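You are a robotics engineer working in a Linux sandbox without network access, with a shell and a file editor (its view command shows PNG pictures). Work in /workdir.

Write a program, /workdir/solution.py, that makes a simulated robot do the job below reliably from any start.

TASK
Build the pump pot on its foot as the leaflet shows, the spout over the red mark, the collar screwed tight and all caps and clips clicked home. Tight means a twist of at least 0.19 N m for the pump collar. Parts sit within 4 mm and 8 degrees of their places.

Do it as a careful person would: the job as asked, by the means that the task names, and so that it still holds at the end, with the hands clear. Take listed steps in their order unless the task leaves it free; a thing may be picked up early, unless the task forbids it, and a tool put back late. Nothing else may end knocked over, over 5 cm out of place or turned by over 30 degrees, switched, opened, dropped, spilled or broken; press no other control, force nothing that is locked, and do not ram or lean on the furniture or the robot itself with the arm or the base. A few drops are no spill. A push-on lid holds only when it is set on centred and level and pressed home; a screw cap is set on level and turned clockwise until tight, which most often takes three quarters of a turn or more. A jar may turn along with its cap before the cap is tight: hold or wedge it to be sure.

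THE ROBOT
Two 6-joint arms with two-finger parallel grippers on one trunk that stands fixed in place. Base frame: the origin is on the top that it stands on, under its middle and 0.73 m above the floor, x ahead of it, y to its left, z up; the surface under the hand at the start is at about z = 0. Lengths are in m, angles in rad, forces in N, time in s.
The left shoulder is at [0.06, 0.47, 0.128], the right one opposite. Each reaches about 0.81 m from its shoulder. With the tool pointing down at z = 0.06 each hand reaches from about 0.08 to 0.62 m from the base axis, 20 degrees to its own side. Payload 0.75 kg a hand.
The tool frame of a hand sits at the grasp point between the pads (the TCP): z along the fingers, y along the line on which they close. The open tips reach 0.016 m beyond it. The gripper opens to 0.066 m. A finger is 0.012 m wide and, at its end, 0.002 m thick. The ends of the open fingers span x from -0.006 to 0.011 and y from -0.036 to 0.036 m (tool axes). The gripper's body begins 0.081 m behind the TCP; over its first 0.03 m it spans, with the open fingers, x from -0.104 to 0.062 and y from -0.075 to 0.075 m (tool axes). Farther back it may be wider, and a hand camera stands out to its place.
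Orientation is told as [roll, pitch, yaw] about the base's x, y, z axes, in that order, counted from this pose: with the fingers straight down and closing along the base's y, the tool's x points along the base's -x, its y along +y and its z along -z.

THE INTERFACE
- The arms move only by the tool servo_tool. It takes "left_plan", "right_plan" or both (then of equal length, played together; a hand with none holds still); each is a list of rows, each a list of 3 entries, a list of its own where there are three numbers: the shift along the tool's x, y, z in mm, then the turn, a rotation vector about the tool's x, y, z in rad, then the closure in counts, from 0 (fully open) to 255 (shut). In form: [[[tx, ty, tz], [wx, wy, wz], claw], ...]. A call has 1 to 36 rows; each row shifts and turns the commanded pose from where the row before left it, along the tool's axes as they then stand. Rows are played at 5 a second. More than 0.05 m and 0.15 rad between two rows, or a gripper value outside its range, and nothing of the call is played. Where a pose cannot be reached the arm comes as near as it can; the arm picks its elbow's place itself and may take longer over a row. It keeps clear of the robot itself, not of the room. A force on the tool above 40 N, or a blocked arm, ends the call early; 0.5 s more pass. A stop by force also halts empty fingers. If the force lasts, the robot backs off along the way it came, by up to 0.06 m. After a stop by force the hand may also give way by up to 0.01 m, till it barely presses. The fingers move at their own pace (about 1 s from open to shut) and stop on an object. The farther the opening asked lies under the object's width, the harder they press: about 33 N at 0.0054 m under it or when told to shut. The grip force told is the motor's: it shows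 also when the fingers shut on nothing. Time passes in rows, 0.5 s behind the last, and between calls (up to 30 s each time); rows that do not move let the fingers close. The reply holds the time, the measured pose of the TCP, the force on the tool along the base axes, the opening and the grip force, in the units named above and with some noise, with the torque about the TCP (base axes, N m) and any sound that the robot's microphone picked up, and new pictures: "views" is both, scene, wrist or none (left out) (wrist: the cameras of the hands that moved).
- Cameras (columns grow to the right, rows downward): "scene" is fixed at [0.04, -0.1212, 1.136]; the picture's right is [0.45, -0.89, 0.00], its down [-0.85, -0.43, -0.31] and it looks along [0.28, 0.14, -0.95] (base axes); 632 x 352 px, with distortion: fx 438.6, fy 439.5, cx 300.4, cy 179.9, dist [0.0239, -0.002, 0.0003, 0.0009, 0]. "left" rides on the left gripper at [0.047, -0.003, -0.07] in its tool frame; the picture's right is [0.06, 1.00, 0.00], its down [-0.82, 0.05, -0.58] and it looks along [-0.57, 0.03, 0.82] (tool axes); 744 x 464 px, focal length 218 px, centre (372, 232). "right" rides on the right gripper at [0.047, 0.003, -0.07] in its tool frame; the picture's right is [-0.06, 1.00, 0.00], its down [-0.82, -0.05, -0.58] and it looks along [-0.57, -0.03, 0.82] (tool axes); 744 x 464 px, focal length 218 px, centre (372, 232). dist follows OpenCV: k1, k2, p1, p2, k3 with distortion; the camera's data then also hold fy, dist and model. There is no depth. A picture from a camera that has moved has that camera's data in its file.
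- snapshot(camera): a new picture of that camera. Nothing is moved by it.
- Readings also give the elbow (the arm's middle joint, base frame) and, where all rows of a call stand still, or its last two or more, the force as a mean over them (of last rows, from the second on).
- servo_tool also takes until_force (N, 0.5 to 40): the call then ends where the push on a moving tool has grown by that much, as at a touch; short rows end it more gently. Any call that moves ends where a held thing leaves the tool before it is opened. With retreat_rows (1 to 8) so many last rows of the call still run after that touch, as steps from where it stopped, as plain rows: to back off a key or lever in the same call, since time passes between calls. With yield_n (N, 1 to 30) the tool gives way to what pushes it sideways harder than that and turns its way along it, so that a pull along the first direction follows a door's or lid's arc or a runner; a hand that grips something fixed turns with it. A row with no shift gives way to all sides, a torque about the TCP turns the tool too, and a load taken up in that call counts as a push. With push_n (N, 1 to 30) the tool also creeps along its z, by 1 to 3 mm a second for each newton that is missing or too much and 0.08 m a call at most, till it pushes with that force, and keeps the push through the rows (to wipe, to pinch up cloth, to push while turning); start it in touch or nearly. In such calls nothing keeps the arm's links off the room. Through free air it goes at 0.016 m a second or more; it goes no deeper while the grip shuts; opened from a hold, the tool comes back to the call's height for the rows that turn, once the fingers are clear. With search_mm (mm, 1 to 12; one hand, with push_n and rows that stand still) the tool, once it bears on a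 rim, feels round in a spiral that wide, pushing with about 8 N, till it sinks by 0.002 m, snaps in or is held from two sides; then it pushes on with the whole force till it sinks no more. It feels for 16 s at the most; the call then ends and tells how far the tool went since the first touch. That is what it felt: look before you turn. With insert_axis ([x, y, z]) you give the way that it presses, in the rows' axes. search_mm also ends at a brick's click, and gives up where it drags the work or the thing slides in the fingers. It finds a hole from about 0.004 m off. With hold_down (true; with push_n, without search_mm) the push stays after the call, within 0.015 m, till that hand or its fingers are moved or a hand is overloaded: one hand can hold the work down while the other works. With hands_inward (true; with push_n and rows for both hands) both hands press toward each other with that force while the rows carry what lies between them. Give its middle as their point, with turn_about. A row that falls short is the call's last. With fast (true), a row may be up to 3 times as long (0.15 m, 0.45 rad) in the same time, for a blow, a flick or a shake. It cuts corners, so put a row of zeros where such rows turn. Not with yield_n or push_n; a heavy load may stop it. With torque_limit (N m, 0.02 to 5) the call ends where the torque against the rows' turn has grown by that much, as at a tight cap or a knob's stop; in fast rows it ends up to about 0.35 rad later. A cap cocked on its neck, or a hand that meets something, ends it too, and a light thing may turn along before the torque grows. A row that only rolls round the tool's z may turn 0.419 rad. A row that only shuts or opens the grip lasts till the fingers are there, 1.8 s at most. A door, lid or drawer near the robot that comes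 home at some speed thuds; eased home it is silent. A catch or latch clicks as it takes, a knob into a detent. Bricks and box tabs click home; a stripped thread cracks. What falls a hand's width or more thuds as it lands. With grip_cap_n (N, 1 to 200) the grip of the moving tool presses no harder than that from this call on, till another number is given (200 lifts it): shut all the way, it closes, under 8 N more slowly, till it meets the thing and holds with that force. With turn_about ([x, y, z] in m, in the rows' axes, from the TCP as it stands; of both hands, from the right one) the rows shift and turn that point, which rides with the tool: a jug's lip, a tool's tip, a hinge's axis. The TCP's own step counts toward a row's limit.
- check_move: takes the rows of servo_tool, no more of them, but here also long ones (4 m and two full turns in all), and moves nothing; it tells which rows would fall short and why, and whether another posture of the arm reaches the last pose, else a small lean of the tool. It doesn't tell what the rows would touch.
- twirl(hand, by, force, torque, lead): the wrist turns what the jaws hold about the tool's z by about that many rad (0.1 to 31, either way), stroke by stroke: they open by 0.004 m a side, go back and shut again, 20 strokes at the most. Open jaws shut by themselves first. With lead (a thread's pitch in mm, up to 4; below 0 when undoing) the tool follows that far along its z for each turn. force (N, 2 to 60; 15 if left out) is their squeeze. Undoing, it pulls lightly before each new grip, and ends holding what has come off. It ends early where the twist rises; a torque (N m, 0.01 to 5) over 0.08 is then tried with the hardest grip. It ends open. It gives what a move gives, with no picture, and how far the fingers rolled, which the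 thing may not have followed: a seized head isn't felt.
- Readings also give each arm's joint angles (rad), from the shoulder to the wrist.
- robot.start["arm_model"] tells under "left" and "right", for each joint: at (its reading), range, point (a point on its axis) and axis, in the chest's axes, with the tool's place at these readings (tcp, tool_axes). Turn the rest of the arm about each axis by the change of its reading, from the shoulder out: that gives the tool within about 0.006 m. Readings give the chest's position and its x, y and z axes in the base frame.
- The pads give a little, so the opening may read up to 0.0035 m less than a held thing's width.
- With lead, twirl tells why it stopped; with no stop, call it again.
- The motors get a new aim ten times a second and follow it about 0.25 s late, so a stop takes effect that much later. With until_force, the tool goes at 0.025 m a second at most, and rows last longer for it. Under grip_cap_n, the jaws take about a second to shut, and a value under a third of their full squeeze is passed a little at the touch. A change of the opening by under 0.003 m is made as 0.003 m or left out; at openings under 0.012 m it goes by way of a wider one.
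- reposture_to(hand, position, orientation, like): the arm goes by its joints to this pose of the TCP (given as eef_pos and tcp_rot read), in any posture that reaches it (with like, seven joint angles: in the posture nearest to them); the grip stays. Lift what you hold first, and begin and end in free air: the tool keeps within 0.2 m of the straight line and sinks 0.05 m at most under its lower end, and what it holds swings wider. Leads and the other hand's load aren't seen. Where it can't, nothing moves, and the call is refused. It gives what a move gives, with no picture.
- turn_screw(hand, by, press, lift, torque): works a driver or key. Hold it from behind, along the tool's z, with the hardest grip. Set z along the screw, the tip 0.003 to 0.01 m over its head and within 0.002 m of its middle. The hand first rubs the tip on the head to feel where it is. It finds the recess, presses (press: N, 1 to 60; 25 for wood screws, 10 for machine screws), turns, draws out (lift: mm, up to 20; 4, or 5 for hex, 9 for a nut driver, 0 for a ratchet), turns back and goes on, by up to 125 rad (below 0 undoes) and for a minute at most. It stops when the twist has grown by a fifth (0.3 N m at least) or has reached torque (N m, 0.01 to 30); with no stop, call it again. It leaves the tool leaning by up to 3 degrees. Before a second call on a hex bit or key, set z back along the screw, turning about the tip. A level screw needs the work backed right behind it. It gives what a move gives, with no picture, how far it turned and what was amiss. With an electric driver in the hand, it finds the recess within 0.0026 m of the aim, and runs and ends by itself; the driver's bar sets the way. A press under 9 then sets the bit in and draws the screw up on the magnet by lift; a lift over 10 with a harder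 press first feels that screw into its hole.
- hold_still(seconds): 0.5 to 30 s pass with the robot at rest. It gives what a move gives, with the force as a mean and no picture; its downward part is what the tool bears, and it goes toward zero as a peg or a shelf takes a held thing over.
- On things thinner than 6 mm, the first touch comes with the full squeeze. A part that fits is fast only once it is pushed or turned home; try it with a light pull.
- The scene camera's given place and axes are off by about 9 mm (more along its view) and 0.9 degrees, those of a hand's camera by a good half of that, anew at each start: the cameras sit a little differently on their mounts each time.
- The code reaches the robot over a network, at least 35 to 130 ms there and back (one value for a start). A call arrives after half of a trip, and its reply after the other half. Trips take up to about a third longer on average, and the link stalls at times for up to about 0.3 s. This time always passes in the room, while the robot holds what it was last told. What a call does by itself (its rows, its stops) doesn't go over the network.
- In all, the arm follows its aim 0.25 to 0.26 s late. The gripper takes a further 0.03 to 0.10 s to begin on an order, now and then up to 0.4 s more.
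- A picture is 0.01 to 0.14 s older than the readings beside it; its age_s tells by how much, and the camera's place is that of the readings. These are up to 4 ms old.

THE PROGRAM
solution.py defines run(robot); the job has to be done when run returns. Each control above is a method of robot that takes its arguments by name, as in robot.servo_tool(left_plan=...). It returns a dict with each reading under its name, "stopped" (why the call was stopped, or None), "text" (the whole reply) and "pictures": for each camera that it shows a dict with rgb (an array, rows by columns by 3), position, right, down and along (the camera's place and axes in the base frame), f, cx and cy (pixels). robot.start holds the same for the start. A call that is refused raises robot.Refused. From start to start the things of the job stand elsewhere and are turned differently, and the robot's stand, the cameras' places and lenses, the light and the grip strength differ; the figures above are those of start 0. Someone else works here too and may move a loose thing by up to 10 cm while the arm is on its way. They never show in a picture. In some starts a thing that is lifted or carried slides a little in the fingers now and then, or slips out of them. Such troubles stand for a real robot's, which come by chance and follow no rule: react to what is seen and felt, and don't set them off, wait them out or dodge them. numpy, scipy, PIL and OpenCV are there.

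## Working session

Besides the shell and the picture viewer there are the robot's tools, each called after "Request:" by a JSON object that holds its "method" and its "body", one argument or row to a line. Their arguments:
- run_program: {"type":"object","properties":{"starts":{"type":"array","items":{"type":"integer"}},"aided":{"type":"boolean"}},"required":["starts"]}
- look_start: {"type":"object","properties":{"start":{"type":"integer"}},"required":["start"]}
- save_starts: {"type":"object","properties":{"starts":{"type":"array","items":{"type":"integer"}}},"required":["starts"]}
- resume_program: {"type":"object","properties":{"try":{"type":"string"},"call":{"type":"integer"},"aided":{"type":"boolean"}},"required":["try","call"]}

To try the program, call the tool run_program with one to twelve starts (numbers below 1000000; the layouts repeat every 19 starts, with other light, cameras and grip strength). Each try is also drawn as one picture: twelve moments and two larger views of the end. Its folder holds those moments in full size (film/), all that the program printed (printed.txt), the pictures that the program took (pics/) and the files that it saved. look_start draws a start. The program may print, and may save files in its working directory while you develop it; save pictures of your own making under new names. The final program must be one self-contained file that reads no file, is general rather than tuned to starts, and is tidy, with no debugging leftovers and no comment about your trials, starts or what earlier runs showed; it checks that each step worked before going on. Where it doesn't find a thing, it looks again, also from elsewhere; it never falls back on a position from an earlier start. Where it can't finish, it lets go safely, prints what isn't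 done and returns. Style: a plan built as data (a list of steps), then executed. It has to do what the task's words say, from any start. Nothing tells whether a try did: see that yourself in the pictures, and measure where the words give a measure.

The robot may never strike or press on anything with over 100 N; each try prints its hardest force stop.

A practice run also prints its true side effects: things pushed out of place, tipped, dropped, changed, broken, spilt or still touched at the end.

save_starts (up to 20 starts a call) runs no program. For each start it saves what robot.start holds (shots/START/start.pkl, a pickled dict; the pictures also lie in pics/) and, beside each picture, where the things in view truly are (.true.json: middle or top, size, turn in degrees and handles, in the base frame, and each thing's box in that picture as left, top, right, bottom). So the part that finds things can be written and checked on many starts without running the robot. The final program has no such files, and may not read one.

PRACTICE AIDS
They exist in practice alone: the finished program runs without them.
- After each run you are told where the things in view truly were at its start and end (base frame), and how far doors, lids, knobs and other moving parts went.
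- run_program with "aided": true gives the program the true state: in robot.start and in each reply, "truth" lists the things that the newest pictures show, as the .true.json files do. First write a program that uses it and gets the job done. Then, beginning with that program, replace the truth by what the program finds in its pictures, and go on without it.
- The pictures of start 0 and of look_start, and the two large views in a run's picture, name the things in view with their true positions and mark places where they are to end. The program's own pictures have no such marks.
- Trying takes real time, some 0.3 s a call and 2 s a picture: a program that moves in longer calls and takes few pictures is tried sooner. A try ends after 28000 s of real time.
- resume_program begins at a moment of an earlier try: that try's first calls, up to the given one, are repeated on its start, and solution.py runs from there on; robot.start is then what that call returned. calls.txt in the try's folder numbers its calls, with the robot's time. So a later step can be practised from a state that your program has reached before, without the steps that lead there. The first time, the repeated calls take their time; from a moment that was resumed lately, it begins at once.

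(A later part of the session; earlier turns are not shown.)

```bash
cd /workdir && wc -l src/*.py && cat src/s7_job.py
```

```text
   114 src/dbg.py
   215 src/s1_geom.py
   135 src/s2_parts.py
   196 src/s3_see.py
   211 src/s4_arm.py
   294 src/s5_plan.py
   487 src/s6_survey.py
   525 src/s7_job.py
  2177 total


# ---------------------------------------------------------------- the job

@dataclass
class Step:
    action: str
    part: str = ""
    on: str = ""            # the part of the pot that it is centred by
    height: float = 0.0     # of its underside in the finished pot
    entry: float = 0.0      # how far above that it first meets the pot
    lift: float = 0.0       # how far above that it has to be carried, if farther
    let_go: float = 0.0     # how far above that the fingers have to let it go
    press: float = 0.0      # the most force that it is pressed with to click home
    offset: float = 0.0     # of its place, from the axis toward the red mark
    aside: float = 0.0      # how far from the side it is brought in
    hook: float = 0.0       # how far it is hooked over on its far side before its near side follows
    play: tuple = (0.001, 0.001)        # how far it may be off along its x and y and still go in


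PLAN = [
    Step("survey"),
    Step("fit", "ball ring", "foot", 0.008, entry=0.008),
    Step("fit", "bottom pan", "foot", 0.016, entry=0.016),
    Step("fit", "pivot cap", "bottom pan", 0.020, entry=0.012, press=25),
    Step("fit", "liner seat", "bottom pan", 0.020, entry=0.016),
    Step("fit", "glass liner", "bottom pan", 0.038, entry=0.008),
    Step("fit", "steel jacket", "bottom pan", 0.020, entry=0.024, lift=0.152),
    Step("press", "steel jacket", "bottom pan", 0.020, press=18),
    Step("fit", "trim band", "steel jacket", 0.044, entry=0.107, let_go=0.102),
    Step("fit", "neck seal", "glass liner", 0.151, entry=0.025, let_go=0.0195, hook=0.001),
    Step("fit", "shoulder", "steel jacket", 0.141, entry=0.0125, lift=0.036, press=32),
    Step("fit", "riser tube", "shoulder", 0.052, entry=0.119, lift=0.171, let_go=0.054),
    Step("fit", "spout", "shoulder", 0.1635, entry=0.0095, press=25, offset=0.0563, play=(0.001, 0.003)),
    Step("fit", "bellows", "shoulder", 0.186, entry=0.0375, let_go=0.0205),
    Step("fit", "spring", "shoulder", 0.1895, entry=0.025, lift=0.034, let_go=0.012),
    Step("fit", "push plate", "shoulder", 0.216, entry=0.007),
    Step("fit", "collar", "shoulder", 0.218, entry=0.006, lift=0.027),
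    Step("screw", "collar", "shoulder", 0.212),
    Step("fit", "press cap", "collar", 0.236, entry=0.008, press=27),
    Step("fit", "handle", "shoulder", 0.1635, entry=0.0135, press=30, aside=0.05, play=(0.0006, 0.0016)),
    Step("align", "handle"),
]

ATTEMPTS = 5
PECKS = 16              # how often a part feels for its place in one attempt
HOVER = 0.015           # how far over the pot a part is held for a look
THREAD = 0.003 / (2 * np.pi)
DRAG = 2.5              # the force that a hand reads as it goes down through free air
MARK = Shape(blocks=[FOOT.blocks[0] * 1000])


class Guesses:
    """Where a place that is felt for may lie, as offsets from where it is seen, and how likely each is."""

    def __init__(self, play):
        self.offsets, self.play = (np.array(list(np.ndindex(21, 21))) - 10) * 0.0004, np.array(play)
        self.odds = (1 + (norm(self.offsets) / 0.0015) ** 2) ** -3

    def chances(self, offsets):
        return np.exp(-0.5 * norm((offsets[..., None, :] - self.offsets) / self.play) ** 2)

    def best(self):
        return self.offsets[(self.chances(self.offsets) @ self.odds).argmax()]

    def missed(self, offset):
        self.odds *= 1 - 0.7 * self.chances(offset)


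class Job:
    def __init__(self, robot):
        self.scene = Scene([Arm(robot, side) for side in ("left", "right")])
        self.eyes = Eyes(self.scene)
        self.failures = 0       # in the step at hand

    def clicks_owed(self, step):
        """How many clicks are still to be heard for the steps up to this one."""
        return sum(one.press > 0 for one in PLAN[:PLAN.index(step) + 1]) - sum(arm.clicks for arm in self.scene.arms)

    # ---- taking and letting go

    def confirm(self, name, hold, spread, least):
        """Measures a part from the hand that is coming for it; gives the tool's pose at the grasp, and the view."""
        scene, before, view = self.scene, self.scene.at[name], self.eyes.look(hold.arm)
        found = self.eyes.locate(name, [view], spread)
        if found.quality < least / (1 + self.failures) or norm((found.T - before)[:3, 3]) > 0.008:
            scene.doubts.add(name)
            raise Trouble(f"the {name} is not where it was")
        round_part = PARTS[name].spins > 2 and not PARTS[name].keyed
        scene.at[name] = found.T @ turn(Z, -yaw_of(inv(before) @ found.T) * round_part)
        return scene.at[name] @ hold.alike @ hold.grasp, view

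    def approach(self, name, hold, spread):
        """Brings the open fingers round a part, by two close looks at it; gives the tool's pose there."""
        arm, scene = hold.arm, self.scene
        arm.jaws(opening_for(hold.width, hold.room))
        scene.go(arm, arm.reach(scene.at[name] @ hold.alike @ hold.grasp @ shift(z=-BACK_OFF)))
        T, view = self.confirm(name, hold, spread, SURE)
        self.eyes.review(view, name)
        if any(norm((scene.at[other] - T)[:2, 3]) < 0.25 for other in scene.doubts) and not self.failures:
            raise Trouble(f"something near the {name} has been moved")
        arm.glide(T @ shift(z=-0.022))
        arm.settle(T @ shift(z=-0.022), within=0.0015)
        T, _ = self.confirm(name, hold, spread / 2, 0.7 * SURE)
        arm.glide(T @ shift(z=-0.004), 0.25)
        arm.nudge(T @ shift(z=-0.002))
        arm.settle(T, within=0.0008)
        if norm((arm.tool() - T)[:3, 3]) > 0.005:
            scene.doubts.add(name)
            raise Trouble(f"the fingers do not get round the {name}")
        return T

    def holds_well(self, view):
        """Measures the held part; tells whether it shows in the hand and has not slid far in the fingers."""
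        pinch = apply(self.scene.held[view.arm][1], PAD)
        seen = self.eyes.measure_hold(view) > 0.38 - 0.06 * self.failures
        return seen and norm(apply(self.scene.held[view.arm][1], PAD) - pinch) < 0.009 + 0.002 * self.failures

    def take(self, name, hold):
        arm, scene = hold.arm, self.scene
        scene.park(scene.other(arm))
        T = self.approach(name, hold, ON_TABLE)
        scene.held[arm] = name, inv(scene.at.pop(name) @ hold.alike) @ arm.tool()
        arm.jaws(0, PARTS[name].squeeze)
        arm.glide(shift(z=PARTS[name].rise) @ T, 0.2)
        arm.glide(scene.way_out(arm), 0.25)
        if not self.holds_well(self.eyes.look(arm)):
            arm.glide(shift(z=max(PARTS[name].rise, 0.024)) @ T, 0.25)
            self.lower(arm, T, PAD, 4, 0.0, 0.004)
            self.let_go(arm)
            scene.doubts.add(name)
            raise Trouble(f"the {name} does not sit right in the hand")

    def let_go(self, arm):
        """Eases off, opens the fingers and draws them back as far as the arm reaches."""
        arm.relax()
        gripped, opening = arm.width, opening_for(arm.width, 0.008)
        arm.jaws(opening)
        if arm.width < opening - 0.003:         # the fingers are not to stay wedged in anything
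            arm.jaws((gripped + arm.width) / 2)
        if arm in self.scene.held:
            name, grasp = self.scene.held.pop(arm)
            self.scene.at[name] = arm.tool() @ inv(grasp)
        for back in (BACK_OFF, 0.04, 0.025, 0.012):
            with suppress(NoWay):
                return arm.glide(arm.tool() @ shift(z=-back), 0.3)

    def lower(self, arm, T, point, force, until=-0.01, free=1.0):
        """Brings the tool straight down toward T, till a click, a push of that force, or the height until.

        Heights are those of a point in the tool's frame, over where it lies at T; above the height free it is in
        free air. It gives the height that is left.
        """
        def height():
            return (apply(arm.tool(), point) - apply(T, point))[2]

        push, clicks, wanted = 0.0, arm.clicks, height()
        for _ in range(100):
            before = height()
            if before < until + 0.0007 or push > force + 12 or arm.clicks != clicks:
                break
            stride = 0.0015 if abs(before - free) < 0.004 else 0.003
            wanted = max(min(wanted, before) - stride, before - 0.003, until)
            arm.nudge(shift(z=wanted) @ T, 0.35 * (wanted > free),
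                      arm.give(apply(arm.tool(), point), [0, 0, 0, 0, 0, -push]))
            felt = arm.force[2] - DRAG
            if felt > force + (0 if before - height() < 0.0008 else 4):
                break
            push += (height() - wanted) * (1000 if min(felt, force - 7) > 3 else 400 * (wanted <= free))
        return height()

    def lower_part(self, arm, goal, *limits):
        grasp = self.scene.held[arm][1]
        return self.lower(arm, goal @ grasp, inv(grasp)[:3, 3], *limits)

    def put_down(self, arm, spots=()):
        """Sets the held part on the table: at one of the given spots if it can, else at a free one."""
        scene = self.scene
        name, grasp = scene.held[arm]
        hanging = turn(Y, np.pi) @ inv(grasp)       # the last resort: as it hangs under the hand
        hanging[2, 3] += max(-apply(hanging, PARTS[name].shape.points)[:, 2].min(), 0.02)
        for spot in [*spots, *(spot for rest in (*PARTS[name].rests, hanging) for spot in scene.free_spots(name, rest, 25))]:
            with suppress(NoWay):
                spot = scene.turned_to_suit(arm, spot, UP * RISE)
                scene.go(arm, arm.reach(shift(z=RISE) @ spot @ grasp))
                break
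        else:
            raise Trouble(f"there is no place to put the {name} down")
        self.eyes.measure_hold(self.eyes.look(arm))
        arm.glide(shift(z=0.008) @ spot @ scene.held[arm][1], 0.25)
        self.lower_part(arm, spot, 3, -0.006, 0.004)
        self.let_go(arm)
        scene.at[name] = shift(*(scene.at[name] - spot)[:2, 3]) @ spot
        found = self.eyes.locate(name, [self.eyes.look(arm)], ON_TABLE)
        if found.quality > SURE:
            scene.at[name] = found.T
        else:
            scene.doubts.add(name)

    # ---- building

    def place_of(self, step):
        at = self.scene.at
        yaw = yaw_of(at["shoulder" if step.on == "shoulder" else "foot"])
        return shift(*at[step.on][:2, 3], step.height) @ turn(Z, yaw) @ shift(y=-step.offset)

    def sight(self, arm, step, goal):
        """Measures the held part and the pot in one picture; gives the goal as it lies in that picture."""
        view, scene = self.eyes.look(arm), self.scene
        if not self.holds_well(view):
            self.put_down(arm)
            raise Trouble(f"the {step.part} has shifted in the hand")
        before, found = self.place_of(step), self.eyes.locate(step.on, [view], ON_POT)
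        if found.quality > 0.5 * SURE and found.count > 30:
            scene.move_pot(shift(*(found.T - scene.at[step.on])[:2, 3]))
            scene.at[step.on] = scene.at[step.on] @ turn(Z, yaw_of(inv(scene.at[step.on]) @ found.T) * PARTS[step.on].keyed)
        elif found.count > 100 * (1 + self.failures):
            scene.doubts.add("foot")
            raise Trouble("the pot is not where it was")
        return self.place_of(step) @ inv(before) @ goal

    def peck(self, arm, step, goal):
        """Feels for the held part's place at the goal, and presses it home there; tells whether it is in."""
        held, entry, owed = self.scene.held, step.entry - step.let_go, self.clicks_owed(step)
        pad = apply(goal @ held[arm][1], PAD)
        outward = unit((pad - goal[:3, 3]) * [1, 1, 0]) * step.hook
        goal = shift(*pad - outward) @ twist(np.r_[np.cross(outward, UP) * 80, 0, 0, 0]) @ shift(*-pad) @ goal
        arm.glide(shift(z=entry + 0.008) @ goal @ held[arm][1], 0.25)
        if step.aside:
            with suppress(NoWay):
                self.eyes.measure_swing(arm, step.on)
        arm.settle(shift(z=entry + 0.005) @ goal @ held[arm][1], inv(held[arm][1])[:3, 3], 0.6 * min(step.play), 4)
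        if step.hook:
            self.lower_part(arm, goal, 4, 0.002, entry)
            goal = shift(*2.2 * outward) @ goal
            arm.nudge(shift(z=0.0015) @ goal @ held[arm][1], 0)
        left = self.lower_part(arm, goal, 4, 0.0 if step.let_go else -0.01, entry)
        if left > max(entry - 0.004, 0.003):
            return False
        if step.press:
            for _ in range(3):      # a press on the pot's axis also brings home what lies under the part
                if self.clicks_owed(step) >= (owed if step.offset else min(owed, 1)):
                    self.lower_part(arm, goal, step.press)
            return self.clicks_owed(step) < owed
        if left > 0.004 and not step.let_go:
            self.lower_part(arm, goal, 11, 0.001)
        return True

    def insert(self, arm, step, goal, way):
        """Carries the held part over the pot, feels it into its place, and lets it go."""
        scene, entry, top = self.scene, step.entry - step.let_go, way[2]

        def tool(height, x=0.0, y=0.0):
            return shift(x, y, height) @ goal @ scene.held[arm][1]

        if norm((arm.tool() - tool(0))[:2, 3]) > 0.02:
            scene.go(arm, arm.reach(tool(top, *way[:2])))
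            goal = self.sight(arm, step, goal)
            for height in [top] * (step.aside > 0 or step.lift > step.entry):
                arm.glide(tool(height), 0.3)
                arm.settle(tool(height), inv(scene.held[arm][1])[:3, 3], 0.001, 3)
        guesses, doubtful = Guesses(step.play), step.aside or step.lift or self.failures
        for count in range(PECKS):
            if doubtful:
                arm.glide(tool(entry + HOVER), 0.3)
                goal = scene.turned_to_suit(arm, self.sight(arm, step, goal), way * UP)
            if self.peck(arm, step, goal @ shift(*guesses.best())):
                if step.press:
                    del scene.held[arm]
                    scene.add_to_pot(step.part, self.place_of(step))
                scene.park(scene.other(arm))
                return self.let_go(arm)
            stop = (inv(goal) @ arm.tool() @ inv(scene.held[arm][1]))[:3, 3]
            guesses.missed(stop[:2])
            doubtful = count % 3 == 0 or abs(stop[2] - entry) > 0.004
        scene.park(scene.other(arm))
        arm.glide(tool(top), 0.3)
        scene.doubts.add("foot")
        raise Trouble(f"the {step.part} does not go into its place")

    def bring_fingers(self, arm, on, end, tip, over):
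        """Brings the shut fingers to that far over a pose by the pot; gives the pose as the hand's camera finds it."""
        scene = self.scene
        arm.jaws(0.001)
        scene.go(arm, arm.reach(shift(z=over) @ end @ shift(z=-0.03)))
        found = self.eyes.locate(on, [self.eyes.look(arm)], ON_POT)
        if found.quality > SURE:
            end = shift(*(found.T - scene.at[on])[:2, 3]) @ end
        arm.glide(shift(z=over) @ end, 0.25)
        arm.settle(shift(z=over) @ end, tip)
        return end

    def withdraw_fingers(self, arm):
        arm.glide(shift(z=0.005) @ arm.tool() @ shift(z=-BACK_OFF), 0.3)
        arm.jaws(0.04)

    def ease_down(self, step):
        """Presses on the high side of a ring that has caught on its way down; gives the arm that did it."""
        scene, profile = self.scene, PARTS[step.part].shape.profile
        T, choices = scene.at[step.part], []
        side, lean, heading, roll = RANDOM.uniform((-0.6, 0, -1, -np.pi), (0.6, 1.1, 1, np.pi), (500, 4)).T
        sides = turn(Z, np.arctan2(-T[1, 2], -T[0, 2]) + side)
        tools = sides @ turn(Z, heading) @ turn(Y, np.pi + lean) @ turn(Z, roll)
        inward = (tools[:, :3, 0] * sides[:, :3, 0]).sum(1) < 0
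        corners = np.where(inward[:, None], (0.0083, 0, 0.016), (-0.0021, 0, 0.016))
        spots = scene.at[step.on][:3, 3] + sides[:, :3, 0] * (profile[:, 0].min() + 0.0012)
        spots[:, 2] = max(T[2, 3] - 0.012, step.height + 0.001) + profile[:, 1].max()
        tools[:, :3, 3] = spots - (tools[:, :3, :3] @ corners[..., None])[..., 0]
        start = T[2, 3] + profile[:, 0].max() * tilt_of(T) + profile[:, 1].max() + 0.01 - spots[0, 2]
        for arm in scene.arms:
            costs = scene.rate(arm, tools, 0.002, UP * start, scene.things([step.part]), 0.001) + 2 * side ** 2 + lean ** 2
            choices += [(costs[k], arm, tools[k], corners[k]) for k, in best_of(costs, 1)]
        if not choices:
            raise Trouble(f"no finger gets at the {step.part}")
        _, arm, end, corner = min(choices, key=lambda choice: choice[0])
        scene.park(scene.other(arm))
        self.lower(arm, self.bring_fingers(arm, step.on, end, corner, start), corner, 7, 0.0, start - 0.008)
        self.withdraw_fingers(arm)
        return arm

    def check_home(self, step, arm):
        """Sees to it that a part sits in its place, with pictures from other sides where one leaves a doubt."""
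        scene, name, goal = self.scene, step.part, self.place_of(step)
        views = [self.eyes.look(arm)]
        self.eyes.review(views[0], name)
        for _ in range(12):
            found = self.eyes.measure_seat(name, goal, step.entry, views)
            seen = found.quality > (SURE if len(views) == 1 else 0.7 * SURE) and len(views) > (found.match < 0.6)
            if seen and abs(found.T - goal)[:3, 3].max() < 0.0035 and tilt_of(found.T) < 0.12:
                return scene.add_to_pot(name, shift(*found.T[:2, 3], step.height) @ turn(Z, yaw_of(found.T)))
            high_side = found.T[2, 3] + PARTS[name].shape.high[0] * np.sin(tilt_of(found.T))
            if len(views) < 3:
                scene.at[name] = found.T if seen else goal
                views.append(self.eyes.look_at(PARTS[name].shape, scene.at[name], views, [name]))
            elif seen and step.let_go and high_side < step.height + step.entry - 0.005:
                views = [self.eyes.look(self.ease_down(step))]
            else:
                break
        if not seen:
            scene.doubts.add(name)
        raise Trouble(f"the {name} does not sit in its place")

    # ---- the steps

    def survey(self, _):
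        self.eyes.survey(self.eyes.look_round(self.scene.arms))

    def fit(self, step):
        scene, name, stages = self.scene, step.part, []
        if PARTS[name].grooved and name in scene.at:
            self.eyes.tell_ends(name)
        for _ in range(7):
            if name in scene.pot:
                return
            goal, stop = shift(z=step.let_go) @ self.place_of(step), None
            ways = {arm: goal[:3, 1] * step.aside * np.sign(apply(inv(goal), arm.shoulder)[1])
                    + UP * (max(step.lift, step.entry) - step.let_go + HOVER) for arm in scene.arms}
            if not scene.held:
                wanted = scene.lying_on(name) or name
                if wanted == name:
                    hold, stop = scene.next_move(name, stages, goal, ways)
                else:
                    hold, stop = scene.next_move(wanted, [])
                self.take(wanted, hold)
            (arm, (wanted, _)), = scene.held.items()
            if wanted == name and stop is None:
                with suppress(NoRoom):
                    self.insert(arm, step, scene.turned_to_suit(arm, goal, ways[arm]), ways[arm])
                    return None if step.press else self.check_home(step, arm)
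            self.put_down(arm, [] if stop is None else [stop])
        raise Trouble(f"no hand can bring the {name} to its place")

    def press(self, step):
        """Lays the shut fingers of both hands across the jacket's rim, on opposite sides, and presses till it clicks."""
        scene, tip, owed = self.scene, np.array([0.003, 0, 0.016]), self.clicks_owed(step)
        if owed < 1 or self.failures > 1:       # failing that, the shoulder presses it home
            return
        lean, heading = RANDOM.uniform((0.95, -0.7), (1.2, 0.7), (30, 2)).T
        leaning = turn(Z, heading) @ turn(Y, np.pi + lean) @ turn(Z, np.arange(30) * np.pi) @ shift(*-tip)
        sides = scene.at[step.part] @ turn(Z, np.arange(24) * np.pi / 12)[:, None]
        tools = sides @ shift(0.043, 0, PARTS[step.part].shape.high[2] + 0.005) @ leaning
        costs = [scene.rate(arm, tools, 0.002, UP * 0.02, scene.things([step.part])) + heading ** 2 - 2 * lean
                 for arm in scene.arms]
        pairs = best_of(costs[0].min(1) + np.roll(costs[1].min(1), 12), 1)
        if not pairs:
            raise Trouble(f"the hands have no room to press the {step.part} home")
        for arm in scene.arms:
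            scene.park(arm)
        ends = {arm: self.bring_fingers(arm, step.part, tools[side, cost[side].argmin()], tip, 0.012)
                for arm, cost, side in zip(scene.arms, costs, (pairs[0][0], pairs[0][0] - 12))}
        for force, arm in zip(step.press * np.array([0.25, 0.5, 0.75, 0.9, 1, 1]), scene.arms * 3):
            if self.clicks_owed(step) == owed:
                self.lower(arm, ends[arm], tip, force, -0.008, 0.004)
        for arm in scene.arms:
            arm.relax()
        for arm in scene.arms:
            self.withdraw_fingers(arm)
        if self.clicks_owed(step) >= owed:
            raise Trouble(f"the {step.part} does not click home")

    def screw(self, step):
        """One hand holds the tower of the pot; the other turns the collar stroke by stroke till it is tight."""
        scene = self.scene
        holding, turning = scene.screwing_holds()
        helper, arm = holding.arm, turning.arm
        scene.park(arm)
        self.approach("shoulder", holding, ON_POT)
        helper.jaws(0)
        self.approach("collar", turning, ON_POT)
        collar, turned, twists, tight = scene.at["collar"], 0.0, [], False

        def tool_at(angle):
            sunk = np.clip(THREAD * turned, 0, max(collar[2, 3] - step.height, 0))
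            return shift(z=-sunk) @ collar @ turn(Z, -angle) @ turning.grasp

        while not tight and turned < 10 * np.pi:
            arm.jaws(0)
            angle, rise = 0.0, np.zeros(1)
            while angle < STROKE * np.pi / 12 and not tight:
                stride = 0.14 if rise[-1] < 0.14 else 0.035
                angle, turned = angle + stride, turned + stride
                arm.nudge(tool_at(angle), 0, arm.give(collar[:3, 3], [0, 0, 0, 0, 0, -3 - 2 * self.failures]))
                twists.append(-arm.torque @ arm.tool()[:3, 2])
                rise = np.array(twists) - min(np.percentile(twists, 30), 0.15)
                tight = len(rise) > 1 and rise[-2:].min() > 0.42 or len(rise) > 16 and rise[-16:].min() > 0.24
            arm.relax()
            arm.jaws(FULL_OPEN)
            if not tight:
                arm.travel([arm.reach(tool_at(back)) for back in np.linspace(angle, 0, 7)[1:]])
                arm.settle(tool_at(0), within=0.0012, tries=3)
        log('screwed', turned, np.round(twists, 2).tolist())  # DEV
        self.let_go(arm)
        self.let_go(helper)
        if not tight:
            raise Trouble("the collar does not get tight")
        self.check_home(step, arm)

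    def align(self, step):
        """Turns the pot on its foot, by the handle, till the spout is over the red mark."""
        scene, eyes = self.scene, self.eyes
        for _ in range(4):
            views = []
            for shape, name in ((MARK, "foot"), (SHOULDER, "shoulder"), (MARK, "foot")):
                views.append(eyes.look_at(shape, scene.at[name], views, [name]))
            for name in ("foot", "shoulder", step.part):
                found = eyes.locate(name, views, ON_POT * [1, 1, 3, 1, 1, 1])
                if found.quality < 0.5 * SURE:
                    scene.doubts.add("foot")
                    raise Trouble(f"the {name} is not to be seen")
                scene.at[name] = found.T
            error = yaw_of(inv(scene.at["shoulder"]) @ scene.at["foot"])
            log('align error', np.degrees(error))  # DEV
            if abs(error) < 0.03:
                return
            scene.at[step.part] = scene.at["shoulder"] @ shift(z=(scene.at[step.part] - scene.at["shoulder"])[2, 3])
            hold = min((scene.best_hold(step.part, arm, scene.rate_grasps(arm, step.part, scene.at[step.part], UP * 0, ROOMY))
                        for arm in scene.arms), key=lambda hold: hold.cost)
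            scene.park(scene.other(hold.arm))
            self.approach(step.part, hold, ON_POT)
            hold.arm.jaws(0)
            axis = shift(*scene.at["shoulder"][:2, 3])
            swing = axis @ turn(Z, np.clip(error, -0.5, 0.5)) @ inv(axis)
            T = swing @ hold.arm.tool()
            hold.arm.glide(T, 0.2)
            hold.arm.settle(T, tries=3)
            self.let_go(hold.arm)
            for name in ("shoulder", "spout", step.part):
                scene.at[name] = swing @ scene.at[name]
        raise Trouble("the spout does not stay over the red mark")

    # ---- when something goes wrong

    def recover(self):
        """Takes the hands out of whatever they were in the midst of."""
        scene = self.scene
        for arm in scene.arms:
            if arm in scene.held and arm.width < EMPTY:
                name, grasp = scene.held.pop(arm)
                scene.at[name] = shift(*(arm.tool() @ inv(grasp))[:2, 3])
                scene.doubts.add(name)
            with suppress(Trouble):
                if scene.clearance(arm, arm.q[None], scene.load(arm)) > 0.01:
                    continue
                if arm in scene.held:
                    arm.glide(shift(z=0.03) @ arm.tool(), 0.25)
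                else:
                    self.let_go(arm)

    def carry_out(self, step):
        """Does a step, with new attempts after a trouble; tells whether it is done."""
        self.scene.slack = 0.0
        for self.failures in range(ATTEMPTS):
            try:
                for name in sorted(self.scene.doubts):
                    if not self.eyes.find_again(name) and name in self.scene.pot + [step.part]:
                        raise Trouble(f"the {name} is nowhere to be seen")
                    self.scene.doubts.discard(name)
                getattr(self, step.action)(step)
                return True
            except Trouble as trouble:
                print(f"{step.action} {step.part}: {trouble}")
                self.recover()
        return False

    def finish(self):
        """Puts down what a hand still holds, and takes the hands away."""
        for arm in self.scene.arms:
            with suppress(Trouble):
                if arm in self.scene.held:
                    self.put_down(arm)
                self.scene.park(arm)


def run(robot):
    job = Job(robot)
    left = list(PLAN)
    while left and job.carry_out(left[0]):
        left.pop(0)
    job.finish()
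    if left:
        print("Not done: " + ", ".join(f"{step.action} {step.part}".strip() for step in left))
    elif job.clicks_owed(PLAN[-1]) > 0:
        print("Not done: the pot is put together, but one of its clips may not be home.")
    else:
        print("The pump pot is built.")
```

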